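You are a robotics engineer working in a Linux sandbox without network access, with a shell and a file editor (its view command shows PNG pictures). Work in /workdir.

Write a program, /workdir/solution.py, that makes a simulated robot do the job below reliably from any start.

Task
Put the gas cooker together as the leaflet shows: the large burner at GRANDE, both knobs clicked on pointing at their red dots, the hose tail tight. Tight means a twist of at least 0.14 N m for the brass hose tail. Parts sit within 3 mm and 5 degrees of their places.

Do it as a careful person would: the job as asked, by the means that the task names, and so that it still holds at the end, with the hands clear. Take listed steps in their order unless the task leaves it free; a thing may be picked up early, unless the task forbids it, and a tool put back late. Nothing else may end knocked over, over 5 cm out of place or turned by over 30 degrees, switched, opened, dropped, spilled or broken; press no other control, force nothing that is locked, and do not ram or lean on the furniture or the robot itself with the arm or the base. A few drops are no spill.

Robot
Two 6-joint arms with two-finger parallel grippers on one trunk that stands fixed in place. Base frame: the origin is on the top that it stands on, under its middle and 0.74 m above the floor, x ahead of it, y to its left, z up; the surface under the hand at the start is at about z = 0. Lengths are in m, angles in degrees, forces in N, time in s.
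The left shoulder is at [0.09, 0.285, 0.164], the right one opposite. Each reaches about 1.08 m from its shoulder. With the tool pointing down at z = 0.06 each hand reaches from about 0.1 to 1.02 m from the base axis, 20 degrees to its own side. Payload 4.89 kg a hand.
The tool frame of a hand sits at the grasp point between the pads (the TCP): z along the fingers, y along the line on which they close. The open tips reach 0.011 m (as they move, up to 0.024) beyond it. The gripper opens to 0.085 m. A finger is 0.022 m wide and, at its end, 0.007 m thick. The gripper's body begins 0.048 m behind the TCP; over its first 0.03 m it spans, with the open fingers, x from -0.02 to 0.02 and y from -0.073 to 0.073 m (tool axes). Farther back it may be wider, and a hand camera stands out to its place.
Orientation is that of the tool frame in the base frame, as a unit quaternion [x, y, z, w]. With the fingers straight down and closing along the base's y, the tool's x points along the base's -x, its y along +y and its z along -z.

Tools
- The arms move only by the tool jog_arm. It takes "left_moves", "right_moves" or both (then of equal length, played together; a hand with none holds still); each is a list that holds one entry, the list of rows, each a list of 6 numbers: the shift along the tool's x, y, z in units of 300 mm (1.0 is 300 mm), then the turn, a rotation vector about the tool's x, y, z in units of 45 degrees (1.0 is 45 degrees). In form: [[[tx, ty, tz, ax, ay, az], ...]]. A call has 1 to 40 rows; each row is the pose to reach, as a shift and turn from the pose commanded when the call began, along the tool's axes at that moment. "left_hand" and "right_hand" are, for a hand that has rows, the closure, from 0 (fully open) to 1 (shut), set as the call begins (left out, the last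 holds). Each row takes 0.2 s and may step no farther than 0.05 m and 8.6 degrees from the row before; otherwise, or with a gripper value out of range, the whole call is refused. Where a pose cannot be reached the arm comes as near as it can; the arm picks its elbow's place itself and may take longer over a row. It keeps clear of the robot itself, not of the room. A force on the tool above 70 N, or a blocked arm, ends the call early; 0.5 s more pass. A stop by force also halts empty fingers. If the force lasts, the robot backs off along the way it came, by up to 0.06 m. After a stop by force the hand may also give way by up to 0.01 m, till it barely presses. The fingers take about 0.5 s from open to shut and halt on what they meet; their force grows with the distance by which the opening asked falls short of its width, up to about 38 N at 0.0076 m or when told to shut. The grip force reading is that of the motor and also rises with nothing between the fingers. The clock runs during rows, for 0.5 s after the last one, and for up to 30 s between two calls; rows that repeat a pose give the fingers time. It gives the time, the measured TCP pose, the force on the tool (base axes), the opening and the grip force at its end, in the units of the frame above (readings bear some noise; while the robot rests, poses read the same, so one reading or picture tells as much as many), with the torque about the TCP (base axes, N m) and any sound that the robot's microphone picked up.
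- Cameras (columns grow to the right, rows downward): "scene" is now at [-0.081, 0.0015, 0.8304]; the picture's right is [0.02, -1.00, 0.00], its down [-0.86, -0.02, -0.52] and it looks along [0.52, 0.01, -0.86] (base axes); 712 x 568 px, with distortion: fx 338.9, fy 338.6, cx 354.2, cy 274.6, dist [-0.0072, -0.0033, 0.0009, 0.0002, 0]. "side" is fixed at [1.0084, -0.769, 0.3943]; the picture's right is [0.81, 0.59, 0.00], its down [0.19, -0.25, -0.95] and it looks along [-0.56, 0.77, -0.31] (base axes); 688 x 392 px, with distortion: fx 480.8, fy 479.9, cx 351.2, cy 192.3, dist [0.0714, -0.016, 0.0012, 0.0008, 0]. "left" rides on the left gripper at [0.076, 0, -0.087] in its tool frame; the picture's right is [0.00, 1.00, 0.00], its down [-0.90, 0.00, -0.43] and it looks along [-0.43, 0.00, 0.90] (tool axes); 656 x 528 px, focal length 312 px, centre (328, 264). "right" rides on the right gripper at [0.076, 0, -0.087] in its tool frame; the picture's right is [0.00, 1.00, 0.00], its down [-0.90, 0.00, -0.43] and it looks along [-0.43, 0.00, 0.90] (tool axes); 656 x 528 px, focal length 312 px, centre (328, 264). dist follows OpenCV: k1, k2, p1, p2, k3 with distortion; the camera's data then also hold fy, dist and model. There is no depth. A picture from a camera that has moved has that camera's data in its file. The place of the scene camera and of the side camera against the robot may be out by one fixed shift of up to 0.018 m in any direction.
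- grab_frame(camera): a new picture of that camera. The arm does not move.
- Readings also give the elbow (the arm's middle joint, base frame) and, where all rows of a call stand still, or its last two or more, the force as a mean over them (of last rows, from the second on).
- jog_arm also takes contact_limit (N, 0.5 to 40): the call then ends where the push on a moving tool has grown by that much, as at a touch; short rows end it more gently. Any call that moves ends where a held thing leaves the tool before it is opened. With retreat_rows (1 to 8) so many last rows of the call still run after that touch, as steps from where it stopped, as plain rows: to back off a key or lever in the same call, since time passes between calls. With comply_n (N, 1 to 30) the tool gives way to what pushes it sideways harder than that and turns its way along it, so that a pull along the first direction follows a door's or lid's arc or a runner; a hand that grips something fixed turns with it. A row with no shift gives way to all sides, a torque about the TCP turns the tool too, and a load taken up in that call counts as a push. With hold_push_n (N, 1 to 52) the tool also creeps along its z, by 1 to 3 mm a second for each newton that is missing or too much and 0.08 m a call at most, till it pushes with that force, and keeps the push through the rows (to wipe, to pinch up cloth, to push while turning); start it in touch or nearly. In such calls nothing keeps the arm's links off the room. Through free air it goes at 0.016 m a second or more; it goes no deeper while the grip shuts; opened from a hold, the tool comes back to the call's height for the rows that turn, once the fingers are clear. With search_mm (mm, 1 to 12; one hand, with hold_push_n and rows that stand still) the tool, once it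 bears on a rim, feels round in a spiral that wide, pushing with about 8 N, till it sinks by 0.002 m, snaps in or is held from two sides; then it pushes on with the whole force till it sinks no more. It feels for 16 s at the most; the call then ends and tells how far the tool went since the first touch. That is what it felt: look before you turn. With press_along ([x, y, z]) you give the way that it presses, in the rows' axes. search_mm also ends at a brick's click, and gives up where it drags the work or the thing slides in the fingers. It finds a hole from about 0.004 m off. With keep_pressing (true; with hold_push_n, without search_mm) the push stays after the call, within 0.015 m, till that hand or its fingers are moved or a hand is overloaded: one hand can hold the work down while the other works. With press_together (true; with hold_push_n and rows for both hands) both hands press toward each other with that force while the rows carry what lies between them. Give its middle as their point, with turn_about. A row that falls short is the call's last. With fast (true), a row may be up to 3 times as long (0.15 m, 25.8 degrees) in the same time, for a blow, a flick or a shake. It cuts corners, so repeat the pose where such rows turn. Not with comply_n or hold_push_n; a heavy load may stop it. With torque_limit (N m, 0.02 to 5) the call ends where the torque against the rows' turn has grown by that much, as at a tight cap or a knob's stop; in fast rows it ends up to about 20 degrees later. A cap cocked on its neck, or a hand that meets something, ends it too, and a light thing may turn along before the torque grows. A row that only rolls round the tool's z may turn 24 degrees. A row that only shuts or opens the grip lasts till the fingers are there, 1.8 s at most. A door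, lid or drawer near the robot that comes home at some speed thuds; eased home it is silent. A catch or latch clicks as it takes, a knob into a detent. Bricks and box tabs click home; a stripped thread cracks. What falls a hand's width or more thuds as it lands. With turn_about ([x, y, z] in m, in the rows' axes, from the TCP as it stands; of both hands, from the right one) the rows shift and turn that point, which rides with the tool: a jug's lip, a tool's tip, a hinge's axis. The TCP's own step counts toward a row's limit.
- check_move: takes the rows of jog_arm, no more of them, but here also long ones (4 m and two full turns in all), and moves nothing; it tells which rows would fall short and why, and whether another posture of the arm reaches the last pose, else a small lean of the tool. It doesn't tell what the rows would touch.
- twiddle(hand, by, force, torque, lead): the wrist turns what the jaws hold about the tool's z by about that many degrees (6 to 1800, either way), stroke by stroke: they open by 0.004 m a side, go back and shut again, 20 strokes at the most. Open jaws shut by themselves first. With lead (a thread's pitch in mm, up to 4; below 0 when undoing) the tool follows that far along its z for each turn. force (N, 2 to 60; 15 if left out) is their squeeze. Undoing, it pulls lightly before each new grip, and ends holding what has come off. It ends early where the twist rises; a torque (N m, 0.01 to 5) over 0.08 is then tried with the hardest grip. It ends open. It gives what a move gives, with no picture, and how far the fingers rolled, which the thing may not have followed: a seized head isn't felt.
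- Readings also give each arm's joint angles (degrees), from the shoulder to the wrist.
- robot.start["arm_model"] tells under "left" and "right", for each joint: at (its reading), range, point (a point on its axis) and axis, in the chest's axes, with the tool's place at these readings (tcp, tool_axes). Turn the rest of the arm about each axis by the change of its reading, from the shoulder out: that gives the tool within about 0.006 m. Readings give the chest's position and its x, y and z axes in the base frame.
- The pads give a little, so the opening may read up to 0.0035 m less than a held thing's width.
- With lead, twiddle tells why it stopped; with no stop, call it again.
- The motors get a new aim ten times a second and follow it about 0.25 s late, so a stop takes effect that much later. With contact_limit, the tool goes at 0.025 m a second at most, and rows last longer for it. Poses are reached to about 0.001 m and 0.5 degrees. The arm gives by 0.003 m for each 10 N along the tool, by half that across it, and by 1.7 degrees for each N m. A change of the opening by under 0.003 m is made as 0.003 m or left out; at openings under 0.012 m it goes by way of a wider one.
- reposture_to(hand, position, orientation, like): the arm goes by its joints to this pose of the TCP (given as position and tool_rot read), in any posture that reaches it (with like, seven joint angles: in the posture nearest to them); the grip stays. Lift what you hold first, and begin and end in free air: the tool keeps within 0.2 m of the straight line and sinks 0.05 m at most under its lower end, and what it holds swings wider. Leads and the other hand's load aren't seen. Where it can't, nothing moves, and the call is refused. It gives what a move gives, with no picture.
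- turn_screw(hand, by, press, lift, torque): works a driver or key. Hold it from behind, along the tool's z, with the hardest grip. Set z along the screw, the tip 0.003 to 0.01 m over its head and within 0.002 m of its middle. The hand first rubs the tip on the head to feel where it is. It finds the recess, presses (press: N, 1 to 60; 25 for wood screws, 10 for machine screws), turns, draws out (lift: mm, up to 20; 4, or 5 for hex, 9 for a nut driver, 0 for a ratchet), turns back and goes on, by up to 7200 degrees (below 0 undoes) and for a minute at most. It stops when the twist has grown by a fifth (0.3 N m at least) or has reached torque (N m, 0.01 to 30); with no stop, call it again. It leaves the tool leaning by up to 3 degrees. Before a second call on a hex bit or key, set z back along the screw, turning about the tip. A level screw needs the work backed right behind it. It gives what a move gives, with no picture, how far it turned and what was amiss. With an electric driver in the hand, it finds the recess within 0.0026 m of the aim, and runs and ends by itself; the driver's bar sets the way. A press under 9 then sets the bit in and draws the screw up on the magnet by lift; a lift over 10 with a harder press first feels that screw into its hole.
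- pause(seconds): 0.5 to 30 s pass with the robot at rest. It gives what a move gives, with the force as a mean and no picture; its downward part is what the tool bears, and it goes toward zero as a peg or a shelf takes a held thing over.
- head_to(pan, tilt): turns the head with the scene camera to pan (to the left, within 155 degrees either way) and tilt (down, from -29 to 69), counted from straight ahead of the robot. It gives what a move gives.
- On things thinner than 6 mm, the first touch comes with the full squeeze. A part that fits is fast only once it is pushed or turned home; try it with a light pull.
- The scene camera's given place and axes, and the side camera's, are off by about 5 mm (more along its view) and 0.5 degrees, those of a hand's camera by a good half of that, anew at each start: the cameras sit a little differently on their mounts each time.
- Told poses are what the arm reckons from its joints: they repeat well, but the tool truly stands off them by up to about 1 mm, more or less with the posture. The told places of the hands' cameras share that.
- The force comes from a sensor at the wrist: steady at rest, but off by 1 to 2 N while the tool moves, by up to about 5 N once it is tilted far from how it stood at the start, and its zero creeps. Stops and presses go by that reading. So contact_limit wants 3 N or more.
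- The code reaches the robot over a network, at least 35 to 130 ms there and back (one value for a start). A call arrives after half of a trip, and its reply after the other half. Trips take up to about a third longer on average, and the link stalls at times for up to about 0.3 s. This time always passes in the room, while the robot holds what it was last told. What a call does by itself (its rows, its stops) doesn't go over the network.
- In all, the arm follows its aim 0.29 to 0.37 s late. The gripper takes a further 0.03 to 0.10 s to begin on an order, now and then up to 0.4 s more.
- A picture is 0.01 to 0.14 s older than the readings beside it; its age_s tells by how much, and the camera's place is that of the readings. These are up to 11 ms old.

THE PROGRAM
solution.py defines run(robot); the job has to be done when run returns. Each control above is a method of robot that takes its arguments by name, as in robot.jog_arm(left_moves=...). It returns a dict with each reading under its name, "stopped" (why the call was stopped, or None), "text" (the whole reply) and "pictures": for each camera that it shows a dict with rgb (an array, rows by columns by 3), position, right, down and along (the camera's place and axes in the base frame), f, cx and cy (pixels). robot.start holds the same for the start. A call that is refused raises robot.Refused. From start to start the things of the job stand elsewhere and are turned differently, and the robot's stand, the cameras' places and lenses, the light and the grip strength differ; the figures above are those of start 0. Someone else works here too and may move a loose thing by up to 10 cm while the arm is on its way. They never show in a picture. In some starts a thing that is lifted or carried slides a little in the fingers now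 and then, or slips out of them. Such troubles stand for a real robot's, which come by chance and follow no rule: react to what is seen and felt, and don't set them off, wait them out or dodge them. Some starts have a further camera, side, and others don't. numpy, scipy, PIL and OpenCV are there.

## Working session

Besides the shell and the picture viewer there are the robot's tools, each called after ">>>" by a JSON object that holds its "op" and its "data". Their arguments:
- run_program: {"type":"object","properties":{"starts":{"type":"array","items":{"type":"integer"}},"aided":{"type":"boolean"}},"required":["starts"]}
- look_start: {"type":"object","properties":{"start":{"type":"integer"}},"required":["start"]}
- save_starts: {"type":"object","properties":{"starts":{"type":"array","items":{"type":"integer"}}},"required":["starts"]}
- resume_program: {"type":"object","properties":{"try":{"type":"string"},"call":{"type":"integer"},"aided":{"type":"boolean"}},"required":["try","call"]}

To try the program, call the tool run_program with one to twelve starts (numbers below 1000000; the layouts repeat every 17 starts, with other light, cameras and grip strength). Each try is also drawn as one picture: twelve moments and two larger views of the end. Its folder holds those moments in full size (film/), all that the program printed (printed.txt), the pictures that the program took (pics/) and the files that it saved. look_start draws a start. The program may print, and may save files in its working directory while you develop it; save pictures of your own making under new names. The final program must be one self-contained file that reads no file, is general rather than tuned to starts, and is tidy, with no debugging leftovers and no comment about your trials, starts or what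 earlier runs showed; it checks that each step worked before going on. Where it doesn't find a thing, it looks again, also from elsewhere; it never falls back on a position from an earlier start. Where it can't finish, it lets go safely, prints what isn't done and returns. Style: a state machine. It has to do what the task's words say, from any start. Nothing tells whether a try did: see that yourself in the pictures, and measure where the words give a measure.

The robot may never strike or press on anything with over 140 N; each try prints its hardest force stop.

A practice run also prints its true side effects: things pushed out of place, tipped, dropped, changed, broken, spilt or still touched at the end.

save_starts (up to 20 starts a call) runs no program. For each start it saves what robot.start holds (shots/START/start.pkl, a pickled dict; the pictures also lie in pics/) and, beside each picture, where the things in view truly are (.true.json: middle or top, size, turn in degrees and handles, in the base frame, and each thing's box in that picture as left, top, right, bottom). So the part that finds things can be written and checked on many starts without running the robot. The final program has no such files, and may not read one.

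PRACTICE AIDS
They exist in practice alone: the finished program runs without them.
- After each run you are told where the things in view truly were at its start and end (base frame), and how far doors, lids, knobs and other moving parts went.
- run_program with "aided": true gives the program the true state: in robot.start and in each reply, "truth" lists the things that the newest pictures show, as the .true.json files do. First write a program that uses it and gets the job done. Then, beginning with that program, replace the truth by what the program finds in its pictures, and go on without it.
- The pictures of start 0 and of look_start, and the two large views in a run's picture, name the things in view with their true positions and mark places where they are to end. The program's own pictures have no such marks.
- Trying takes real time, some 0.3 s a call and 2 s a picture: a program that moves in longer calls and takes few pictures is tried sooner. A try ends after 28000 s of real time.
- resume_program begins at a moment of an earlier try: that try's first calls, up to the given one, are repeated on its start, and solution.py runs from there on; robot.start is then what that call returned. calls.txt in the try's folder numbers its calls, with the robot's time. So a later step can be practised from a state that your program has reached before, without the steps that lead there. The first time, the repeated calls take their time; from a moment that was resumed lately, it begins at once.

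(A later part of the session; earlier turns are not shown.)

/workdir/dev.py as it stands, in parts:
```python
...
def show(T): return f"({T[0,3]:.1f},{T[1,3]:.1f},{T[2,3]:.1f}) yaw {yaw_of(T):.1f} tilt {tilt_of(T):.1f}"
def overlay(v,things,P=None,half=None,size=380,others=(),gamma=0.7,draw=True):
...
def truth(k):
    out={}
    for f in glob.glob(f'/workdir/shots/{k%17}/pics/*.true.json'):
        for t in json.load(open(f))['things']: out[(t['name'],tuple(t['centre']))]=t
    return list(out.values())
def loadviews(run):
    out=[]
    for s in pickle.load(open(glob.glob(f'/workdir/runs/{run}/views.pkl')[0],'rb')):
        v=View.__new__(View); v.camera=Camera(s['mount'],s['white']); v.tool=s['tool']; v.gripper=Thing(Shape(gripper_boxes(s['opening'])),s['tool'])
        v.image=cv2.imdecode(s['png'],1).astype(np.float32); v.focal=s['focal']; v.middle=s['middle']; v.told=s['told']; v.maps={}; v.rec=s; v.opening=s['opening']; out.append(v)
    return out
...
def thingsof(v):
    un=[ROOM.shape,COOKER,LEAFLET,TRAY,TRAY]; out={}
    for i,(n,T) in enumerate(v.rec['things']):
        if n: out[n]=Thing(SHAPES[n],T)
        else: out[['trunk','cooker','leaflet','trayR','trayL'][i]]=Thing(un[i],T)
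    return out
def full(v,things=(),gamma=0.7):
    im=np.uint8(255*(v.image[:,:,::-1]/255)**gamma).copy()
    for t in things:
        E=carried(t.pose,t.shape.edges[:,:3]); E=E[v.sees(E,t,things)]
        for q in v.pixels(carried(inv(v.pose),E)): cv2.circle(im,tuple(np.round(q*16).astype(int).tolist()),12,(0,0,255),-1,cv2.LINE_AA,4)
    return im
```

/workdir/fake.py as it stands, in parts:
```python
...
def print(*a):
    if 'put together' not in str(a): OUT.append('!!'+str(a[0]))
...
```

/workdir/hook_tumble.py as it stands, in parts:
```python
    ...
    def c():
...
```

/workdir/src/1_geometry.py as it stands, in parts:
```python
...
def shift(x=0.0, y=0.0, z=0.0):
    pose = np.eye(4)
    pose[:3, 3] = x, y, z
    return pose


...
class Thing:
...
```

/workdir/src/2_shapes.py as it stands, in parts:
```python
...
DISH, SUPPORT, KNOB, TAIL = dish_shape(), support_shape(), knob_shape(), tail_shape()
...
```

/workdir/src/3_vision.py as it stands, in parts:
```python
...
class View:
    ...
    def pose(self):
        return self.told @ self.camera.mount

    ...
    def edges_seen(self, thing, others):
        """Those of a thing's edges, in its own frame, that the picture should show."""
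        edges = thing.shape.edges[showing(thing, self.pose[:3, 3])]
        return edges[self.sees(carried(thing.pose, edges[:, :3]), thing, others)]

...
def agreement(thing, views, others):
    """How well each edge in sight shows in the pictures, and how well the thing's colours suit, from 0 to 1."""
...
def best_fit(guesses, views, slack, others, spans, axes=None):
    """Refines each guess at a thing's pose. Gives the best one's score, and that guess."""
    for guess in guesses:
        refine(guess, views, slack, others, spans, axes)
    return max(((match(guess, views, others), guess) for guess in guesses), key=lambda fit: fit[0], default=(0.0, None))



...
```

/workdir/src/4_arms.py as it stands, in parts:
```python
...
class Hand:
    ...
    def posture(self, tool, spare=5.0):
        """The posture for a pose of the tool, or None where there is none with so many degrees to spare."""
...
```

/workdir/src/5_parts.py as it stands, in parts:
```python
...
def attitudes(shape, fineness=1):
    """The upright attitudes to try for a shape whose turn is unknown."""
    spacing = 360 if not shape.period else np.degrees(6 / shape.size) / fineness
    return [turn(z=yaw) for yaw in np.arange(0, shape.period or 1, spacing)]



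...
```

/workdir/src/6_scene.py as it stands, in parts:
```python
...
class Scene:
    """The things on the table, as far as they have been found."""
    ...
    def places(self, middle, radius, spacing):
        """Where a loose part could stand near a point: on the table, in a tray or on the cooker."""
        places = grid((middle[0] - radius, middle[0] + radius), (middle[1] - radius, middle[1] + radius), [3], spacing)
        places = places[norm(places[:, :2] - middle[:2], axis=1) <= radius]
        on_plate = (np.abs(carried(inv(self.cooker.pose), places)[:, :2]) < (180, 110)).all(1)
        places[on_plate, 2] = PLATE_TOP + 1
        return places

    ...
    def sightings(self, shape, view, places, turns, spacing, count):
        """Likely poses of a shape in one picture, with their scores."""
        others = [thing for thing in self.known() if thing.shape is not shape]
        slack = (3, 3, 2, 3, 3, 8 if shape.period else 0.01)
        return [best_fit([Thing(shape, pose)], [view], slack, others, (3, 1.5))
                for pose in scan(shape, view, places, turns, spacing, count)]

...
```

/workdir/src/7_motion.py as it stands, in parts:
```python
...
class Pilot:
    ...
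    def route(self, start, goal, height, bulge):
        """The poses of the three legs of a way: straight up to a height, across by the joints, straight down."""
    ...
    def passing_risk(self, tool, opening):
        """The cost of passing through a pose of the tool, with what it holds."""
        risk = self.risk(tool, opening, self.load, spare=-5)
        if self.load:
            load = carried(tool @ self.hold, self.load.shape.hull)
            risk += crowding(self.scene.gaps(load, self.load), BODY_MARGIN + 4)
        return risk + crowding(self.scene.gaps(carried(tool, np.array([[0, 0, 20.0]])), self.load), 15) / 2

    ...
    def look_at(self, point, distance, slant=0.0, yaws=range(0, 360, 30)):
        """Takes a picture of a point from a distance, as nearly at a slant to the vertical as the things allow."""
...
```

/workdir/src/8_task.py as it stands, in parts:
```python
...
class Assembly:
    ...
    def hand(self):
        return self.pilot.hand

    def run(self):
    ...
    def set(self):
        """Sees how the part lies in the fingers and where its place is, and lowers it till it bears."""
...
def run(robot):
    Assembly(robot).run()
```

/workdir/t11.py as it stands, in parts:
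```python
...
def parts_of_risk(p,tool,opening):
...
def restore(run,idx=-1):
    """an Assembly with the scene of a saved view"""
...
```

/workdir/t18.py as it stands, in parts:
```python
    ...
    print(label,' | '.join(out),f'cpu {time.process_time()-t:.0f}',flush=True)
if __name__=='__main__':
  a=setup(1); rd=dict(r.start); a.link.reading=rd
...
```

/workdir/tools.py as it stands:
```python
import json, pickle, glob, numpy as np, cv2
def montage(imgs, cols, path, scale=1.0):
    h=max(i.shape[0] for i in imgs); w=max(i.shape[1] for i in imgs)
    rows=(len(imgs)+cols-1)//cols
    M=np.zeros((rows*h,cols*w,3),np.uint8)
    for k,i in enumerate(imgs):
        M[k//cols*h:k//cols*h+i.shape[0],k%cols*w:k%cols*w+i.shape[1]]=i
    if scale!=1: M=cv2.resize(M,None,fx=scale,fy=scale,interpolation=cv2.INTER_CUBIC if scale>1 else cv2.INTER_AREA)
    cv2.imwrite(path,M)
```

>>> {"op": "run_program", "data": {"starts": [17,21,30,31,1005,2010,3001,4008]}}

```text
start 17: the program ran to its end; ended at 666 s after 319 calls; force stops 0; side effects: none; picture: runs/021_start17/film.png
truly, at the start (base frame, m): gas cooker body middle [0.502, -0.023, 0.04], turned 93.0 degrees; steel drip dish middle [0.573, -0.388, 0.01], turned 93.0 degrees; large burner head middle [0.535, -0.275, 0.017], turned 93.0 degrees; large brass flame ring middle [0.453, -0.28, 0.012], turned 93.0 degrees; large black burner cap middle [0.258, -0.308, 0.007], turned -151.0 degrees; black pan support middle [0.422, -0.401, 0.031], turned 93.0 degrees; steel drip dish middle [0.557, 0.34, 0.01], turned 90.0 degrees; small burner head middle [0.504, 0.243, 0.016], turned -57.0 degrees; small brass flame ring middle [0.443, 0.225, 0.012], turned 90.0 degrees; small black burner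 cap middle [0.302, 0.229, 0.009], turned 156.0 degrees; black pan support middle [0.405, 0.344, 0.031], turned 90.0 degrees; black cooker knob middle [0.615, -0.266, 0.015], turned 73.0 degrees; black cooker knob middle [0.605, 0.22, 0.015], turned 110.0 degrees; brass hose tail middle [0.627, 0.278, 0.023], turned 90.0 degrees; small burner tray middle [0.485, 0.3, 0.007], turned 90.0 degrees; gas cooker leaflet middle [0.182, -0.032, 0.133], turned 85.0 degrees
truly, at the end (base frame, m): gas cooker body middle [0.502, -0.023, 0.04], turned 94.0 degrees; steel drip dish middle [0.498, -0.112, 0.072], turned 127.0 degrees; large burner head middle [0.499, -0.111, 0.079], turned 127.0 degrees; large brass flame ring middle [0.498, -0.112, 0.092], turned 126.0 degrees; large black burner cap middle [0.499, -0.111, 0.1], turned -117.0 degrees; black pan support middle [0.498, -0.111, 0.093], turned 94.0 degrees; steel drip dish middle [0.487, 0.064, 0.072], turned 64.0 degrees; small burner head middle [0.488, 0.064, 0.079], turned -83.0 degrees; small brass flame ring middle [0.488, 0.064, 0.092], turned 64.0 degrees; small black burner cap middle [0.488, 0.064, 0.1], turned 131.0 degrees; black pan support middle [0.487, 0.064, 0.093], turned 94.0 degrees; black cooker knob middle [0.604, -0.062, 0.079], turned 94.0 degrees; black cooker knob middle [0.598, 0.028, 0.079], turned 93.0 degrees; brass hose tail middle [0.377, 0.099, 0.087], turned 55.0 degrees
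The cooker is put together.

start 21: the program ran to its end; ended at 694 s after 320 calls; force stops 0; side effects: none; picture: runs/021_start21/film.png
truly, at the start (base frame, m): gas cooker body middle [0.508, -0.081, 0.04], turned 3.0 degrees; steel drip dish middle [0.562, -0.497, 0.01], turned 91.0 degrees; large burner head middle [0.527, -0.383, 0.017], turned 91.0 degrees; large brass flame ring middle [0.446, -0.385, 0.012], turned 91.0 degrees; large black burner cap middle [0.247, -0.429, 0.007], turned 43.0 degrees; black pan support middle [0.41, -0.505, 0.031], turned 91.0 degrees; steel drip dish middle [0.568, 0.233, 0.01], turned 91.0 degrees; small burner head middle [0.538, 0.118, 0.017], turned 91.0 degrees; small brass flame ring middle [0.456, 0.116, 0.012], turned 91.0 degrees; small black burner cap middle [0.279, 0.139, 0.007], turned 23.0 degrees; black pan support middle [0.416, 0.235, 0.031], turned 91.0 degrees; black cooker knob middle [0.607, -0.376, 0.015], turned 71.0 degrees; black cooker knob middle [0.618, 0.114, 0.015], turned 111.0 degrees; brass hose tail middle [0.639, 0.172, 0.023], turned 91.0 degrees; large burner tray middle [0.489, -0.459, 0.007], turned 91.0 degrees; small burner tray middle [0.496, 0.192, 0.007], turned 91.0 degrees
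truly, at the end (base frame, m): gas cooker body middle [0.508, -0.081, 0.04], turned 4.0 degrees; steel drip dish middle [0.42, -0.077, 0.072], turned 154.0 degrees; large burner head middle [0.42, -0.077, 0.079], turned 125.0 degrees; large brass flame ring middle [0.419, -0.077, 0.092], turned 124.0 degrees; large black burner cap middle [0.419, -0.077, 0.1], turned 106.0 degrees; black pan support middle [0.42, -0.077, 0.093], turned -177.0 degrees; steel drip dish middle [0.595, -0.066, 0.072], turned 65.0 degrees; small burner head middle [0.595, -0.066, 0.079], turned 64.0 degrees; small brass flame ring middle [0.595, -0.066, 0.092], turned 95.0 degrees; small black burner cap middle [0.594, -0.066, 0.1], turned 27.0 degrees; black pan support middle [0.595, -0.065, 0.093], turned 94.0 degrees; black cooker knob middle [0.469, -0.182, 0.079], turned 4.0 degrees; black cooker knob middle [0.559, -0.177, 0.079], turned 4.0 degrees; brass hose tail middle [0.63, 0.044, 0.087], turned 67.0 degrees
The cooker is put together.

start 30: the program ran to its end; ended at 637 s after 290 calls; force stops 0; side effects: none; picture: runs/021_start30/film.png
truly, at the start (base frame, m): gas cooker body middle [0.446, 0.033, 0.04], turned 92.0 degrees; steel drip dish middle [0.57, -0.347, 0.01], turned 86.0 degrees; large burner head middle [0.545, -0.23, 0.017], turned 86.0 degrees; large brass flame ring middle [0.464, -0.225, 0.012], turned 86.0 degrees; large black burner cap middle [0.384, -0.22, 0.012], turned 86.0 degrees; black pan support middle [0.418, -0.341, 0.031], turned 86.0 degrees; steel drip dish middle [0.557, 0.39, 0.01], turned 90.0 degrees; small burner head middle [0.525, 0.275, 0.017], turned 90.0 degrees; small brass flame ring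 middle [0.443, 0.275, 0.012], turned 90.0 degrees; small black burner cap middle [0.337, 0.265, 0.013], turned 170.0 degrees; black pan support middle [0.405, 0.394, 0.031], turned 90.0 degrees; black cooker knob middle [0.626, -0.23, 0.015], turned 66.0 degrees; black cooker knob middle [0.605, 0.27, 0.015], turned 110.0 degrees; brass hose tail middle [0.627, 0.328, 0.023], turned 90.0 degrees; large burner tray middle [0.501, -0.303, 0.007], turned 86.0 degrees; small burner tray middle [0.485, 0.35, 0.007], turned 90.0 degrees
truly, at the end (base frame, m): gas cooker body middle [0.446, 0.033, 0.04], turned 92.0 degrees; steel drip dish middle [0.439, -0.055, 0.072], turned 115.0 degrees; large burner head middle [0.44, -0.056, 0.079], turned 119.0 degrees; large brass flame ring middle [0.44, -0.055, 0.092], turned 116.0 degrees; large black burner cap middle [0.441, -0.056, 0.1], turned 89.0 degrees; black pan support middle [0.44, -0.055, 0.093], turned 93.0 degrees; steel drip dish middle [0.433, 0.121, 0.072], turned 62.0 degrees; small burner head middle [0.433, 0.121, 0.079], turned 63.0 degrees; small brass flame ring middle [0.433, 0.12, 0.092], turned 62.0 degrees; small black burner cap middle [0.433, 0.12, 0.1], turned 142.0 degrees; black pan support middle [0.433, 0.121, 0.093], turned 93.0 degrees; black cooker knob middle [0.546, -0.008, 0.079], turned 92.0 degrees; black cooker knob middle [0.542, 0.082, 0.079], turned 93.0 degrees; brass hose tail middle [0.323, 0.158, 0.087], turned 78.0 degrees
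The cooker is put together.

start 31: the program ran to its end; ended at 482 s after 194 calls; force stops 0; side effects: none; picture: runs/021_start31/film.png
truly, at the start (base frame, m): gas cooker body middle [0.493, -0.03, 0.04], turned -99.0 degrees; steel drip dish middle [0.557, -0.4, 0.01], turned 90.0 degrees; large burner head middle [0.525, -0.285, 0.017], turned 90.0 degrees; large brass flame ring middle [0.435, -0.275, 0.012], turned -179.0 degrees; large black burner cap middle [0.363, -0.285, 0.012], turned 90.0 degrees; black pan support middle [0.405, -0.404, 0.031], turned 90.0 degrees; steel drip dish middle [0.557, 0.34, 0.01], turned 90.0 degrees; small burner head middle [0.525, 0.225, 0.017], turned 90.0 degrees; small brass flame ring middle [0.443, 0.225, 0.012], turned 90.0 degrees; small black burner cap middle [0.363, 0.225, 0.012], turned 90.0 degrees; black pan support middle [0.405, 0.344, 0.031], turned 90.0 degrees; black cooker knob middle [0.605, -0.28, 0.015], turned 70.0 degrees; black cooker knob middle [0.605, 0.22, 0.015], turned 110.0 degrees; brass hose tail middle [0.627, 0.278, 0.023], turned 90.0 degrees; small burner tray middle [0.485, 0.3, 0.007], turned 90.0 degrees; large burner tray middle [0.485, -0.36, 0.007], turned 90.0 degrees
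truly, at the end (base frame, m): gas cooker body middle [0.493, -0.03, 0.04], turned -99.0 degrees; steel drip dish middle [0.516, 0.056, 0.072], turned 141.0 degrees; large burner head middle [0.516, 0.055, 0.079], turned 107.0 degrees; large brass flame ring middle [0.517, 0.055, 0.092], turned -143.0 degrees; large black burner cap middle [0.363, -0.285, 0.012], turned 90.0 degrees; black pan support middle [0.405, -0.404, 0.031], turned 90.0 degrees; steel drip dish middle [0.489, -0.118, 0.072], turned 51.0 degrees; small burner head middle [0.489, -0.118, 0.079], turned 44.0 degrees; small brass flame ring middle [0.414, 0.255, 0.012], turned -3.0 degrees; small black burner cap middle [0.363, 0.225, 0.012], turned 90.0 degrees; black pan support middle [0.405, 0.344, 0.031], turned 90.0 degrees; black cooker knob middle [0.605, -0.28, 0.015], turned 70.0 degrees; black cooker knob middle [0.605, 0.22, 0.015], turned 110.0 degrees; brass hose tail middle [0.627, 0.278, 0.023], turned 90.0 degrees
carry, the large flame ring: stopped in row 3 (right hand): the held thing left the tool; the commanded pose is now the measured one
carry, the small flame ring: stopped in row 4 (left hand): the held thing left the tool; the commanded pose is now the measured one
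approach, the small flame ring: there is no way to take it
approach, the small flame ring: there is no way to take it
approach, the small flame ring: there is no way to take it
approach, the small flame ring: there is no way to take it
approach, the small flame ring: there is no way to take it
approach, the small flame ring: there is no way to take it
approach, the small flame ring: there is no way to take it
Not done: the small flame ring, the small burner cap, the large burner cap, the large burner's pan support, the small burner's pan support, the large burner's knob, the small burner's knob, the hose tail

start 1005: the program ran to its end; ended at 327 s after 174 calls; force stops 0; side effects: none; picture: runs/021_start1005/film.png
truly, at the start (base frame, m): gas cooker body middle [0.468, -0.04, 0.04], turned 92.0 degrees; steel drip dish middle [0.569, -0.417, 0.01], turned 58.0 degrees; large burner head middle [0.525, -0.285, 0.017], turned 90.0 degrees; large brass flame ring middle [0.443, -0.285, 0.012], turned 90.0 degrees; large black burner cap middle [0.363, -0.285, 0.012], turned 90.0 degrees; black pan support middle [0.405, -0.404, 0.031], turned 90.0 degrees; steel drip dish middle [0.557, 0.34, 0.01], turned 90.0 degrees; small burner head middle [0.545, 0.234, 0.016], turned -155.0 degrees; small brass flame ring middle [0.42, 0.246, 0.012], turned -171.0 degrees; small black burner cap middle [0.334, 0.225, 0.013], turned -10.0 degrees; black pan support middle [0.405, 0.344, 0.031], turned 90.0 degrees; black cooker knob middle [0.605, -0.28, 0.015], turned 70.0 degrees; black cooker knob middle [0.605, 0.22, 0.015], turned 110.0 degrees; brass hose tail middle [0.627, 0.278, 0.023], turned 90.0 degrees; gas cooker leaflet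 middle [0.175, 0.073, 0.133], turned 95.0 degrees; small burner tray middle [0.485, 0.3, 0.007], turned 90.0 degrees
truly, at the end (base frame, m): gas cooker body middle [0.468, -0.04, 0.04], turned 92.0 degrees; steel drip dish middle [0.569, -0.417, 0.01], turned 58.0 degrees; large burner head middle [0.525, -0.285, 0.017], turned 90.0 degrees; large brass flame ring middle [0.443, -0.285, 0.012], turned 90.0 degrees; large black burner cap middle [0.363, -0.285, 0.012], turned 90.0 degrees; black pan support middle [0.405, -0.404, 0.031], turned 90.0 degrees; steel drip dish middle [0.557, 0.34, 0.01], turned 90.0 degrees; small burner head middle [0.545, 0.234, 0.016], turned -155.0 degrees; small brass flame ring middle [0.42, 0.246, 0.012], turned -171.0 degrees; small black burner cap middle [0.334, 0.225, 0.013], turned -10.0 degrees; black pan support middle [0.405, 0.344, 0.031], turned 90.0 degrees; black cooker knob middle [0.605, -0.28, 0.015], turned 70.0 degrees; black cooker knob middle [0.605, 0.22, 0.015], turned 110.0 degrees; brass hose tail middle [0.627, 0.278, 0.023], turned 90.0 degrees
survey: there is no free way to a pose
survey: there is no free way to a pose
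survey: there is no free way to a pose
survey: there is no free way to a pose
Not done: the large burner's drip dish, the small burner's drip dish, the small burner head, the large burner head, the large flame ring, the small flame ring, the small burner cap, the large burner cap, the large burner's pan support, the small burner's pan support, the large burner's knob, the small burner's knob, the hose tail

start 2010: the program ran to its end; ended at 1050 s after 382 calls; force stops 0; side effects: none; picture: runs/021_start2010/film.png
truly, at the start (base frame, m): gas cooker body middle [0.508, -0.081, 0.04], turned 3.0 degrees; steel drip dish middle [0.562, -0.497, 0.01], turned 91.0 degrees; large burner head middle [0.527, -0.383, 0.017], turned 91.0 degrees; large brass flame ring middle [0.446, -0.385, 0.012], turned 91.0 degrees; large black burner cap middle [0.247, -0.429, 0.007], turned 43.0 degrees; black pan support middle [0.41, -0.505, 0.031], turned 91.0 degrees; steel drip dish middle [0.568, 0.233, 0.01], turned 91.0 degrees; small burner head middle [0.538, 0.118, 0.017], turned 91.0 degrees; small brass flame ring middle [0.456, 0.116, 0.012], turned 91.0 degrees; small black burner cap middle [0.279, 0.139, 0.007], turned 23.0 degrees; black pan support middle [0.416, 0.235, 0.031], turned 91.0 degrees; black cooker knob middle [0.607, -0.376, 0.015], turned 71.0 degrees; black cooker knob middle [0.618, 0.114, 0.015], turned 111.0 degrees; brass hose tail middle [0.639, 0.172, 0.023], turned 91.0 degrees; large burner tray middle [0.489, -0.459, 0.007], turned 91.0 degrees; small burner tray middle [0.496, 0.192, 0.007], turned 91.0 degrees
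truly, at the end (base frame, m): gas cooker body middle [0.508, -0.081, 0.04], turned 3.0 degrees; steel drip dish middle [0.419, -0.076, 0.072], turned 155.0 degrees; large burner head middle [0.419, -0.077, 0.079], turned 125.0 degrees; large brass flame ring middle [0.419, -0.077, 0.092], turned -38.0 degrees; large black burner cap middle [0.419, -0.077, 0.1], turned 105.0 degrees; black pan support middle [0.42, -0.077, 0.093], turned -177.0 degrees; steel drip dish middle [0.595, -0.066, 0.072], turned 64.0 degrees; small burner head middle [0.595, -0.066, 0.079], turned 64.0 degrees; small brass flame ring middle [0.595, -0.066, 0.092], turned 94.0 degrees; small black burner cap middle [0.595, -0.067, 0.1], turned -3.0 degrees; black pan support middle [0.595, -0.067, 0.093], turned 93.0 degrees; black cooker knob middle [0.469, -0.182, 0.079], turned 4.0 degrees; black cooker knob middle [0.611, 0.148, 0.015], turned 123.0 degrees; brass hose tail middle [0.639, 0.172, 0.023], turned 91.0 degrees
carry, the large flame ring: hook
carry, the small burner's knob: hook
find, the small burner's knob: it is not where it was seen
approach, the small burner's knob: it has been moved
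find, the small burner's knob: it is not where it was seen
approach, the small burner's knob: it has been moved
approach, the small burner's knob: it has been moved
find, the small burner's knob: it is not where it was seen
approach, the small burner's knob: it has been moved
Not done: the small burner's knob, the hose tail

start 3001: the program ran to its end; ended at 788 s after 346 calls; force stops 0; side effects: none; picture: runs/021_start3001/film.png
truly, at the start (base frame, m): gas cooker body middle [0.471, -0.023, 0.04], turned 93.0 degrees; steel drip dish middle [0.554, -0.402, 0.01], turned 88.0 degrees; large burner head middle [0.526, -0.286, 0.017], turned 88.0 degrees; large brass flame ring middle [0.444, -0.284, 0.012], turned 88.0 degrees; large black burner cap middle [0.364, -0.281, 0.012], turned 88.0 degrees; black pan support middle [0.402, -0.402, 0.031], turned 88.0 degrees; steel drip dish middle [0.557, 0.34, 0.01], turned 90.0 degrees; small burner head middle [0.525, 0.225, 0.017], turned 90.0 degrees; small brass flame ring middle [0.443, 0.225, 0.012], turned 90.0 degrees; small black burner cap middle [0.274, 0.259, 0.007], turned 158.0 degrees; black pan support middle [0.405, 0.344, 0.031], turned 90.0 degrees; black cooker knob middle [0.606, -0.284, 0.015], turned 68.0 degrees; black cooker knob middle [0.605, 0.22, 0.015], turned 110.0 degrees; brass hose tail middle [0.627, 0.278, 0.023], turned 90.0 degrees; small burner tray middle [0.485, 0.3, 0.007], turned 90.0 degrees; large burner tray middle [0.484, -0.36, 0.007], turned 88.0 degrees
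truly, at the end (base frame, m): gas cooker body middle [0.471, -0.023, 0.04], turned 93.0 degrees; steel drip dish middle [0.467, -0.111, 0.072], turned 155.0 degrees; large burner head middle [0.467, -0.112, 0.079], turned 105.0 degrees; large brass flame ring middle [0.466, -0.112, 0.092], turned 121.0 degrees; large black burner cap middle [0.466, -0.112, 0.1], turned 121.0 degrees; black pan support middle [0.467, -0.111, 0.093], turned 2.0 degrees; steel drip dish middle [0.457, 0.064, 0.072], turned 62.0 degrees; small burner head middle [0.457, 0.064, 0.079], turned 63.0 degrees; small brass flame ring middle [0.458, 0.064, 0.092], turned 63.0 degrees; small black burner cap middle [0.458, 0.065, 0.1], turned 133.0 degrees; black pan support middle [0.458, 0.064, 0.093], turned 93.0 degrees; black cooker knob middle [0.572, -0.063, 0.079], turned 93.0 degrees; black cooker knob middle [0.568, 0.027, 0.079], turned 93.0 degrees; brass hose tail middle [0.348, 0.101, 0.087], turned 67.0 degrees
carry, the large burner's drip dish: hook
carry, the large burner head: hook
carry, the large burner's pan support: hook
The cooker is put together.

start 4008: the program ran to its end; ended at 1127 s after 406 calls; force stops 0; side effects: none; picture: runs/021_start4008/film.png
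truly, at the start (base frame, m): gas cooker body middle [0.446, 0.033, 0.04], turned 92.0 degrees; steel drip dish middle [0.57, -0.347, 0.01], turned 86.0 degrees; large burner head middle [0.545, -0.23, 0.017], turned 86.0 degrees; large brass flame ring middle [0.464, -0.225, 0.012], turned 86.0 degrees; large black burner cap middle [0.384, -0.22, 0.012], turned 86.0 degrees; black pan support middle [0.418, -0.341, 0.031], turned 86.0 degrees; steel drip dish middle [0.557, 0.39, 0.01], turned 90.0 degrees; small burner head middle [0.525, 0.275, 0.017], turned 90.0 degrees; small brass flame ring middle [0.443, 0.275, 0.012], turned 90.0 degrees; small black burner cap middle [0.337, 0.265, 0.013], turned 170.0 degrees; black pan support middle [0.405, 0.394, 0.031], turned 90.0 degrees; black cooker knob middle [0.626, -0.23, 0.015], turned 66.0 degrees; black cooker knob middle [0.605, 0.27, 0.015], turned 110.0 degrees; brass hose tail middle [0.627, 0.328, 0.023], turned 90.0 degrees; small burner tray middle [0.485, 0.35, 0.007], turned 90.0 degrees; large burner tray middle [0.501, -0.303, 0.007], turned 86.0 degrees
truly, at the end (base frame, m): gas cooker body middle [0.446, 0.033, 0.04], turned 92.0 degrees; steel drip dish middle [0.441, -0.055, 0.072], turned 120.0 degrees; large burner head middle [0.44, -0.056, 0.079], turned 118.0 degrees; large brass flame ring middle [0.441, -0.056, 0.092], turned 119.0 degrees; large black burner cap middle [0.462, -0.238, 0.032], turned 91.0 degrees; black pan support middle [0.418, -0.341, 0.031], turned 86.0 degrees; steel drip dish middle [0.433, 0.121, 0.072], turned 62.0 degrees; small burner head middle [0.433, 0.12, 0.079], turned 65.0 degrees; small brass flame ring middle [0.433, 0.12, 0.092], turned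 65.0 degrees; small black burner cap middle [0.434, 0.119, 0.1], turned 143.0 degrees; black pan support middle [0.405, 0.394, 0.031], turned 90.0 degrees; black cooker knob middle [0.577, -0.31, 0.015], turned 58.0 degrees; black cooker knob middle [0.605, 0.27, 0.015], turned 110.0 degrees; brass hose tail middle [0.627, 0.328, 0.023], turned 90.0 degrees
carry, the large burner cap: hook
find, the large burner cap: it is not where it was seen
find, the large burner cap: it is not where it was seen
find, the large burner cap: it is not where it was seen
find, the large burner cap: it is not where it was seen
find, the large burner cap: it is not where it was seen
find, the large burner cap: it is not where it was seen
find, the large burner cap: it is not where it was seen
slide: the fingers met the leaflet
slide: the fingers met the leaflet
slide: the fingers met the leaflet
Not done: the large burner cap, the large burner's pan support, the small burner's pan support, the large burner's knob, the small burner's knob, the hose tail
```

```bash
cd /workdir && head -60 runs/021_start1005/log.txt | cut -c1-200; grep -n TROUBLE runs/021_start1005/log.txt
```

```text
CWD /workdir/runs/021_start1005
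SURVEY  cpu 0
   #1 t3 jog l n9 {'left_hand': 0.0} [330.2 249.6 599.9] F [0.1, -0.3, -0.6] Tz -0.02 w 85.2 pan 7.4 j7 7.4 
   #2 t5 jog r n9 {'right_hand': 0.0} [507.7 -30.5 416.3] F [-0.2, -0.2, 0.3] Tz -0.02 w 85.2 pan 26.0 j7 25.7 
   #3 look 0
     fit cooker 0.60 v1 (481.8,-41.7,0.0) y92.2 t0.0 moved [-1.3  6.3  0.  -0.   0.  -1.5]
     fit  0.98 v1 (266.8,78.2,0.0) y5.4 t0.0 moved [-1.3 -1.7  0.   0.   0.  -0.6]
   #4 t9 jog r n10 {'right_hand': 0.0} [475.2 -80.6 176.5] F [0.1, 0.0, 0.1] Tz 0.01 w 85.2 pan 24.2 j7 -46.1 
   #5 look 1
   #6 t12 jog r n8 {'right_hand': 0.0} [554.8 -76.8 153.6] F [-0.8, 0.6, -0.8] Tz 0.01 w 85.2 pan 21.9 j7 1.7 
   #7 look 2
   #8 t14 jog r n9 {'right_hand': 0.0} [574.2 -84.5 248.6] F [-1.3, 1.1, 0.5] Tz -0.01 w 85.2 pan 14.6 j7 37.5 
   #9 look 3
   #10 t17 jog r n9 {'right_hand': 0.0} [ 462.1 -134.   153.2] F [1.0, -1.0, -0.5] Tz 0.0 w 85.2 pan 26.5 j7 96.9 
   #11 look 4
   #12 t20 jog r n11 {'right_hand': 0.0} [ 439.4 -118.5  176.2] F [-0.4, 0.2, -0.9] Tz -0.02 w 85.2 pan 20.5 j7 160.6 
   #13 look 5
     fit  0.98 v1 (271.2,81.0,-0.0) y5.2 t0.0 moved [ 3.3  0.9 -0.  -0.  -0.   2.2]
   #14 t26 jog r n19 {'right_hand': 0.0} [ 329.5 -249.3  600.1] F [0.2, 0.4, -0.1] Tz -0.01 w 85.2 pan 7.7 j7 7.6 
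   #15 t28 jog l n10 {'left_hand': 0.0} [507.6  29.3 416. ] F [-0.2, -0.8, -0.4] Tz 0.0 w 85.2 pan 26.0 j7 25.7 
   #16 look 6
     fit cooker 0.58 v1 (484.8,-42.1,0.0) y91.6 t0.0 moved [-1.9  3.3  0.  -0.   0.  -2.1]
     fit  0.98 v1 (271.5,80.4,0.0) y4.9 t0.0 moved [3.5 0.2 0.  0.  0.  1.9]
   #17 t32 jog l n10 {'left_hand': 0.0} [474.6  -4.2 176.3] F [-0.2, -0.3, 0.1] Tz 0.01 w 85.2 pan 32.1 j7 -38.0 
   #18 look 7
   #19 t34 jog l n8 {'left_hand': 0.0} [555.7  -3.5 154.7] F [-0.2, -0.1, 0.4] Tz -0.02 w 85.2 pan 29.6 j7 9.1 
   #20 look 8
   #21 t37 jog l n10 {'left_hand': 0.0} [525.2  -0.7 265.7] F [0.8, -0.3, -0.2] Tz -0.03 w 85.2 pan 25.6 j7 70.5 
   #22 look 9
   #23 t39 jog l n6 {'left_hand': 0.0} [461.2  48.4 154.4] F [0.2, 0.0, 0.3] Tz 0.01 w 85.2 pan 34.6 j7 105.1 
   #24 look 10
   #25 t42 jog l n11 {'left_hand': 0.0} [438.8  35.6 176.1] F [-0.7, -0.1, 0.0] Tz 0.0 w 85.2 pan 30.2 j7 170.4 
   #26 look 11
     fit  0.98 v1 (270.6,81.2,0.0) y5.4 t0.0 moved [ 2.7  0.9  0.   0.   0.  -0.6]
   #27 t46 jog l n12 {'left_hand': 0.0} [463.3 274.9 296.7] F [0.0, -0.1, 0.8] Tz 0.0 w 85.2 pan 9.3 j7 68.6 
   #28 look 12
     fit  0.78 v1 (485.8,300.2,-0.0) y0.3 t0.0 moved [-0.2  0.2 -0.  -0.   0.   0.3]
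   #29 t52 jog l n9 {'left_hand': 0.0} [331.3 250.7 600. ] F [0.2, -0.6, -0.7] Tz -0.01 w 85.2 pan 7.1 j7 7.1 
   #30 t55 jog r n11 {'right_hand': 0.0} [ 559.3 -339.5  300.2] F [-0.2, 0.4, 0.5] Tz 0.01 w 85.2 pan -5.7 j7 -5.7 
   #31 look 13
     fit  0.61 v1 (485.9,-360.3,-0.0) y-0.1 t0.0 moved [-0.1 -0.3 -0.   0.  -0.  -0.1]
   #32 t61 jog r n6 {'right_hand': 0.0} [ 367.7 -339.8  299.8] F [0.2, 0.7, 0.6] Tz 0.0 w 85.2 pan -8.9 j7 -8.8 
   #33 look 14
   #34 t64 jog r n9 {'right_hand': 0.0} [ 329.7 -249.9  599.3] F [0.2, 0.0, -0.2] Tz 0.0 w 85.2 pan 7.5 j7 7.5 
   #35 t67 jog l n9 {'left_hand': 0.0} [360.1 311.5 299.9] F [0.1, -0.7, 0.3] Tz 0.0 w 85.2 pan -0.4 j7 -29.8 
   #36 look 15
   #37 t70 jog l n10 {'left_hand': 0.0} [507.4   8.9 299.4] F [0.9, 0.1, 0.1] Tz 0.03 w 85.2 pan 31.8 j7 -27.9 
   #38 look 16
   #39 t73 jog l n12 {'left_hand': 0.0} [328.9 249.9 599.5] F [0.3, -0.8, 0.1] Tz 0.0 w 85.2 pan 7.4 j7 7.3 
   #40 t76 jog r n11 {'right_hand': 0.0} [538.  -59.8 299.5] F [-0.5, 0.1, 0.5] Tz -0.01 w 85.2 pan 22.3 j7 22.0 
   #41 look 17
   #42 t80 jog r n15 {'right_hand': 0.0} [ 528.1 -589.6  300.1] F [-0.3, 0.7, 0.7] Tz -0.02 w 85.2 pan -35.1 j7 -4.7 
   #43 look 18
   #44 t84 jog r n13 {'right_hand': 0.0} [ 331.  -249.8  600.5] F [0.3, 0.5, 0.0] Tz -0.02 w 85.2 pan 7.5 j7 7.4 
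  TROUBLE there is no free way to a pose
RECOVER  cpu 20
SURVEY  cpu 20
   #45 t92 jog r n10 {'right_hand': 0.0} [508.  -29.6 417.4] F [-0.4, 0.0, 0.2] Tz -0.01 w 85.2 pan 26.0 j7 25.5 
   #46 look 19
     fit cooker 0.53 v1 (484.6,-39.8,0.0) y92.0 t0.0 moved [ 0.4  3.4  0.  -0.   0.  -1.7]
55:  TROUBLE there is no free way to a pose
109:  TROUBLE there is no free way to a pose
164:  TROUBLE there is no free way to a pose
218:  TROUBLE there is no free way to a pose
```

```bash
cd /workdir && grep -n -B3 -A42 "TROUBLE stopped" runs/021_start31/log.txt | tail -62 | cut -c1-200
```

```text
286-   #133 t272 jog r n2 {'right_hand': 0.18} [ 437.6 -273.9   71.1] F [-0.2, -0.3, 0.4] Tz 0.02 w 70.4 pan 4.3 j7 110.4 
287-   #134 t275 jog r n9 {'contact_limit': 5} [ 437.7 -273.2   30.8] F [-0.3, 0.0, 0.4] Tz 0.02 w 70.4 pan 4.4 j7 110.5 
288-   #135 t277 jog r n3 {'right_hand': 1.0} [ 437.6 -273.3   30.8] F [-0.5, 0.2, 0.7] Tz 0.03 w 52.4 pan 4.4 j7 110.5 
289-   #136 t278 jog r n4 {'contact_limit': 15} [ 437.  -273.2   51. ] F [-0.4, -0.7, -1.1] Tz 0.01 w 52.4 pan 4.4 j7 110.5 
290-CARRY the large flame ring cpu 62
291-   #137 t280 jog r n3  [ 437.3 -273.2  110.2] F [-1.0, 0.0, -0.9] Tz 0.02 w 52.4 pan 4.4 j7 110.5 
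292-   #138 t282 jog r n9  [523.8  38.4 142.7] F [-0.5, -0.6, -0.6] Tz 0.02 w 52.4 pan 35.7 j7 104.8 
293-SET the large flame ring cpu 62
294-   #139 look 38
295-     fit  0.60 v1 (524.9,35.4,116.7) y-39.0 t0.2 moved ('in axes', array([-0.3, -0.1, -0.2, -0. , -0.2,  0. ]))
296-     fit  0.60 v1 (524.8,35.6,117.0) y-39.0 t0.2 moved ('in axes', array([-0.1, -0.1, -0.5, -0.1, -0. ,  0. ]))
297-     fit cooker 0.58 v1 (477.4,-27.3,-0.0) y-99.2 t0.0 moved [-0.3 -0.2  0.   0.  -0.  -0.3]
298-     fit  0.67 v1 (516.5,54.9,66.3) y20.6 t0.3 moved [-0.6  0.   0.1 -0.3  0.1  0. ]
299-   #140 t285 jog r n5  [516.   57.6 119.7] F [-0.8, -0.4, -0.2] Tz 0.04 w 52.4 pan 37.5 j7 106.6 
300-   #141 t286 jog r n5 {'contact_limit': 5} [516.1  57.8 110.3] F [-0.8, -0.2, 1.0] Tz 0.04 w 52.4 pan 37.3 j7 106.5 ["stopped in row 5 (right hand): the force on the tool changed by as much as was
--
332-   #155 t312 jog l n4 {'contact_limit': 15} [442.9 225.1  53.1] F [0.5, -0.1, -0.6] Tz -0.01 w 38.4 pan 9.6 j7 54.4 
333-CARRY the small flame ring cpu 65
334-   #156 t314 jog l n4  [443.2 224.9 140.5] F [0.3, 1.0, 0.1] Tz 0.0 w 0.0 pan 9.6 j7 54.4 ['stopped in row 4 (left hand): the held thing left the tool; the commanded pose is now the measured one']
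335:  TROUBLE stopped in row 4 (left hand): the held thing left the tool; the commanded pose is now the measured one
336-RECOVER the small flame ring cpu 65
337-   #157 t316 jog l n7  [443.1 225.2 185.1] F [-0.1, 0.1, 0.3] Tz 0.0 w 0.0 pan 9.6 j7 54.4 
338-NEXT the small flame ring cpu 65
339-SEEK the small flame ring cpu 65
340-   #158 t317 jog l n3 {'left_hand': 0.0} [487.8 262.  250. ] F [0.4, 0.1, -0.9] Tz 0.0 w 85.2 pan -0.8 j7 38.7 
341-   #159 look 42
342-   #160 t319 jog l n5 {'left_hand': 0.0} [412.3 199.9 254.2] F [0.3, 0.4, 0.7] Tz -0.01 w 85.2 pan 20.6 j7 59.8 
343-   #161 look 43
344-   #162 t322 jog l n12 {'left_hand': 0.0} [412.1 251.2 253.7] F [0.1, 0.1, 1.2] Tz 0.0 w 85.2 pan -0.4 j7 -39.5 
345-   #163 look 44
346-      find_tumbled 1.0 (414.2,255.5,17.3) y-43.3 t177.3
347-NEXT the small flame ring cpu 82
348-FIND the small flame ring cpu 82
349-   #164 t341 jog l n6 {'left_hand': 0.0} [443.4 204.9  84.7] F [0.3, -0.1, 0.0] Tz 0.01 w 85.2 pan 15.7 j7 -43.8 
350-   #165 look 45
351-     fit  0.82 v1 (414.1,255.1,16.3) y-71.4 t176.0 moved [-0.  -0.4  1.  -1.3  0.7  0. ]
352-     fit  0.69 v1 (362.2,224.7,3.5) y-0.0 t1.6 moved [ 0.1  0.5  0.5 -0.3  1.3 -0. ]
353-APPROACH the small flame ring cpu 83
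354-  TROUBLE there is no way to take it
355-RECOVER the small flame ring cpu 95
356-   #166 t356 jog l n7  [442.8 205.1 129.8] F [0.8, 1.0, -0.9] Tz 0.02 w 85.2 pan 15.7 j7 -43.8 
357-NEXT the small flame ring cpu 95
358-FIND the small flame ring cpu 96
359-   #167 t358 jog l n3 {'left_hand': 0.0} [443.3 205.   83.2] F [0.5, -0.3, 0.2] Tz 0.01 w 85.2 pan 16.0 j7 -43.5 
360-   #168 look 46
361-     fit  0.82 v1 (413.9,255.5,16.2) y-84.9 t175.3 moved [ 0.2  0.4  0.1 -0.8  0.2  0. ]
362-     fit  0.67 v1 (362.1,225.2,3.6) y-0.0 t1.5 moved [-0.   1.   0.7 -0.3  1.2 -0. ]
363-APPROACH the small flame ring cpu 96
364-  TROUBLE there is no way to take it
365-RECOVER the small flame ring cpu 108
366-   #169 t373 jog l n7  [442.6 205.2 128.1] F [0.0, -0.3, -0.5] Tz 0.0 w 85.2 pan 16.0 j7 -43.5 
367-NEXT the small flame ring cpu 108
368-FIND the small flame ring cpu 108
369-   #170 t374 jog l n2 {'left_hand': 0.0} [442.5 205.1  83.6] F [0.3, 0.3, 0.0] Tz 0.02 w 85.2 pan 16.0 j7 -43.5 
370-   #171 look 47
371-     fit  0.83 v1 (414.0,255.1,16.3) y-77.3 t174.6 moved [-0.1 -0.4 -0.1 -0.2  0.8 -0. ]
372-     fit  0.68 v1 (362.1,224.8,3.6) y-0.0 t1.4 moved [-0.   0.6  0.7 -0.2  1.2 -0. ]
373-APPROACH the small flame ring cpu 109
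374-  TROUBLE there is no way to take it
375-RECOVER the small flame ring cpu 121
376-   #172 t388 jog l n7  [442.2 205.3 129. ] F [0.3, 0.2, -0.3] Tz -0.01 w 85.2 pan 15.9 j7 -43.5 
377-NEXT the small flame ring cpu 121
```

```bash
cd /workdir && cat > t19.py <<'E'
from t18 import *
vs=loadviews('021_start1005'); v=vs[18]; th=thingsof(v); print([n for n in SHAPES if n not in th])
a=restore('021_start1005',18); p=a.pilot; rd=a.link.reading
for h in p.hands.values(): rd[h.name+'_position']=h.rest[:3,3]/1000; rd[h.name+'_tool_rot']=[0,1,0,0]
p.hand=p.hands['left']; print('rest',p.passing_risk(p.hand.rest,85),parts_of_risk(p,p.hand.rest,85))
def tr(goal,o=None):
    print(show(goal),p.hand.posture(goal),p.passing_risk(goal,85),parts_of_risk(p,goal,85))
    for height in (0,400,500):
        up,across,down=p.route(p.hand.tool,goal,height,np.zeros(6))
        ps=up[3::3] + across[::-3] + down[:-3:3]; rs=[p.passing_risk(q,85) for q in ps]; i=np.argmax(rs)
        print(height,len(up),len(across),len(down),round(rs[i],1),show(ps[i]),parts_of_risk(p,ps[i],85))
    raise Trouble
p.travel=tr
try: p.look_at(np.array([480,560,0.]),400,yaws=[0,30,-30,60,-60])
except Trouble: pass
cv2.imwrite('view/a.png',np.hstack([full(vs[i],list(thingsof(v).values())[1:]) for i in (12,15)]))
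E
python3 t19.py
```

```text
['the hose tail']
rest 0.0 []
(442.9,624.3,296.5) yaw -60.0 tilt 166.0 [-53.7  -10.09 106.12   5.72  12.8  114.34] 31.97848590597401 ['leaflet/arm40 -4']
0 0 241 0 520.6 (468.1,425.0,452.9) yaw -148.8 tilt 172.8 ['leaflet/arm72 -47']
400 0 234 13 520.2 (451.4,417.0,503.0) yaw -149.1 tilt 172.8 ['leaflet/arm72 -47']
500 0 230 26 515.0 (439.0,404.1,552.9) yaw -153.1 tilt 173.1 ['leaflet/arm72 -47']
```

View /workdir/view/a.png

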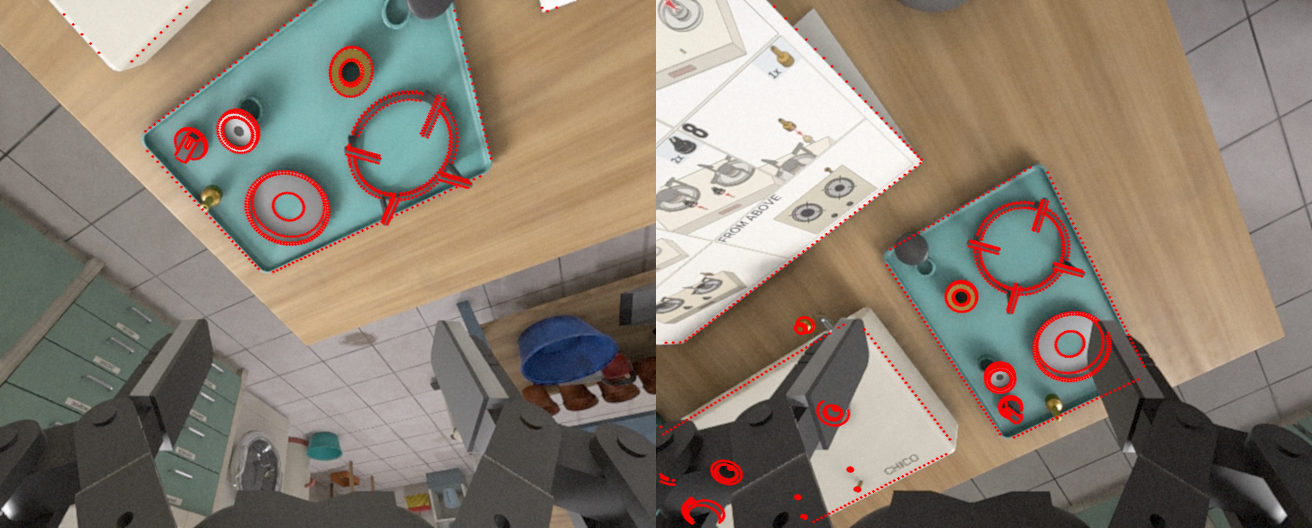

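```bash
cd /workdir && cat > t20.py <<'E'
from dev import *
import sys,multiprocessing as mp
cv2.setNumThreads(1)
def work(run):
    vs=loadviews(run); S=[v for v in vs if v.rec['state'].startswith('SURVEY')]
    S=S[12:16]; th=thingsof(vs[min(len(vs)-1,vs.index(S[-1])+1)]); k=int(run.split('start')[1])
    tr=truth(k); out=''
    s=Scene(); s.cooker.pose,s.leaflet.pose=th['cooker'].pose,th['leaflet'].pose; s.trays[-1].pose,s.trays[1].pose=th['trayR'].pose,th['trayL'].pose
    t=[t for t in tr if 'tail' in t['name']][0]; c=np.array(t['centre'])*1000
    for v in S:
        if v.rec['hand']=='left':
            pl=s.places(np.array([500,340.]),300,3)
            R=s.sightings(TAIL,v,pl,attitudes(TAIL),3,4)
            out+=' | '+' '.join(f"{'*' if norm(x.pose[:2,3]-c[:2])<12 else ''}{sc:.2f}" for sc,x in R)
            for sc,x in R:
                if norm(x.pose[:2,3]-c[:2])<12: f,su=agreement(x,[v],[]); out+=f' (e{f.mean():.2f} n{len(f)} c{su:.2f})'; break
    return run+out
if __name__=='__main__':
    runs=[r.split('/')[-2] for r in sorted(glob.glob('runs/021_*/views.pkl')+glob.glob('runs/019_*/views.pkl'))]
    with mp.Pool(2) as p: print('\n'.join(p.map(work,runs)))
E
python3 t20.py; python3 - <<'E'
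from dev import *
th=thingsof(loadviews('021_start1005')[18])
for n,t in th.items():
    if 'cap' in n: print(n,show(t.pose))
E
```

```text
019_start0 | *0.75 0.34 0.04 0.03 (e0.75 n91 c1.02) | *0.35 0.27 0.10 0.06 (e0.54 n117 c0.77)
019_start12 | *0.67 0.32 0.01 (e0.73 n91 c0.92) | *0.33 0.45 0.48 0.09 (e0.51 n118 c0.65)
019_start13 | 0.18 *0.41 (e0.58 n91 c0.71)
019_start14 | 0.41 *0.56 0.04 (e0.60 n91 c0.94)
019_start15 | *0.56 0.31 0.05 0.00 (e0.65 n91 c0.87)
019_start16 | *0.50 0.18 0.00 0.16 (e0.70 n91 c0.71) | *0.31 0.47 0.39 0.07 (e0.50 n119 c0.62)
019_start24 | *0.64 0.30 0.04 0.02 (e0.70 n92 c0.91)
019_start26 | *0.65 0.29 0.05 0.01 (e0.71 n91 c0.93)
019_start27 | *0.61 0.57 0.03 0.05 (e0.62 n91 c0.98) | 0.41 *0.26 0.03 0.02 (e0.44 n116 c0.64)
019_start4 | *0.60 0.31 0.00 0.00 (e0.73 n116 c0.82)
019_start6 | *0.67 0.43 0.12 0.05 (e0.69 n91 c0.98)
019_start8 | *0.59 0.36 0.04 (e0.60 n93 c0.99) | 0.53 *0.19 0.00 0.08 (e0.38 n118 c0.66)
021_start1005 | *0.42 0.29 0.10 0.00 (e0.50 n121 c0.85) | *0.27 0.40 0.07 0.07 (e0.42 n118 c0.72)
021_start17 | 0.43 *0.65 0.06 (e0.60 n91 c1.07) | *0.29 0.42 0.38 0.05 (e0.47 n118 c0.71)
021_start2010 | *0.63 0.24 0.00 0.05 (e0.67 n117 c0.94) | *0.32 0.40 0.04 0.01 (e0.47 n121 c0.75)
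021_start21 | *0.52 0.29 0.00 0.00 (e0.67 n116 c0.78)
021_start30 | *0.62 0.22 0.01 (e0.61 n93 c1.03)
021_start3001 | *0.64 0.36 0.04 0.01 (e0.66 n91 c0.97)
021_start31 | *0.61 0.36 0.05 0.00 (e0.66 n91 c0.93)
021_start4008 | *0.65 0.26 0.01 (e0.60 n93 c1.07)
the small burner cap (502.3,-196.6,66.8) yaw -0.0 tilt 0.2
the large burner cap (362.7,-284.9,2.6) yaw -0.0 tilt 0.4
```

```bash
cd /workdir && grep -n -A6 "def tail_shape" /tmp/src_019/2_shapes.py; cat > t21.py <<'E'
from dev import *
ims=[]
for run,i in (('021_start1005',12),('021_start1005',15),('019_start13',12),('019_start16',12),('021_start21',12),('019_start0',12)):
    vs=loadviews(run); v=vs[i]; k=int(run.split('start')[1]); t=[t for t in truth(k) if 'tail' in t['name']][0]; c=np.array(t['centre'])*1000
    T=Thing(TAIL,shift(c[0],c[1],4)); s,T=best_fit([T],[v],(3,3,2,3,3,0.01),(),(3,1.5))
    ims.append(np.vstack([overlay(v,[T],size=220,draw=d) for d in (0,1)]))
    E=v.edges_seen(T,()); f,su=agreement(T,[v],())
    grp=[('flank%d'%(z>15)) if abs(dz)>0.9 else f'z{z:.1f}' for x,y,z,dx,dy,dz in E]
    print(run,f'{s:.2f}',{g:(grp.count(g),round(float(np.mean([a for a,b in zip(f,grp) if b==g])),2)) for g in sorted(set(grp))})
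cv2.imwrite('view/a.png',np.hstack(ims))
E
python3 t21.py
```

```text
97:def tail_shape():
98-    outline = [(0, 0), (11.4, 0), (11.3, 12.4), (4.5, 16), (4.8, 32), (4, 37.5), (0, 37.5)]
99-    edges = [circle(11.4, 0, spacing=2), circle(11.2, 12.45, spacing=2), circle(4.05, 37.5, spacing=1),
100-             circle(2.43, 37.6, spacing=1)]
101-    return Shape([Lathe(outline)], edges, [("brass", np.r_[dots(8, 14.5), dots(3.3, 37.5, 4)])])
102-
103-
021_start1005 0.41 {'flank0': (17, 0.73), 'flank1': (12, 0.2), 'z0.0': (20, 0.81), 'z12.4': (30, 0.74), 'z37.5': (25, 0.25), 'z37.6': (16, -0.09)}
021_start1005 0.31 {'flank0': (14, 0.8), 'flank1': (12, -0.17), 'z0.0': (20, 0.84), 'z12.4': (30, 0.7), 'z37.5': (25, 0.1), 'z37.6': (16, 0.09)}
019_start13 0.48 {'z0.0': (20, 0.77), 'z12.4': (32, 0.76), 'z37.5': (25, 0.37), 'z37.6': (16, 0.33)}
019_start16 0.50 {'z0.0': (19, 0.87), 'z12.4': (31, 0.85), 'z37.5': (25, 0.38), 'z37.6': (16, 0.71)}
021_start21 0.52 {'flank0': (15, 0.59), 'flank1': (9, 0.69), 'z0.0': (20, 0.77), 'z12.4': (30, 0.74), 'z37.5': (25, 0.78), 'z37.6': (16, 0.32)}
019_start0 0.75 {'z0.0': (19, 0.87), 'z12.4': (31, 0.88), 'z37.5': (25, 0.45), 'z37.6': (16, 0.82)}
```

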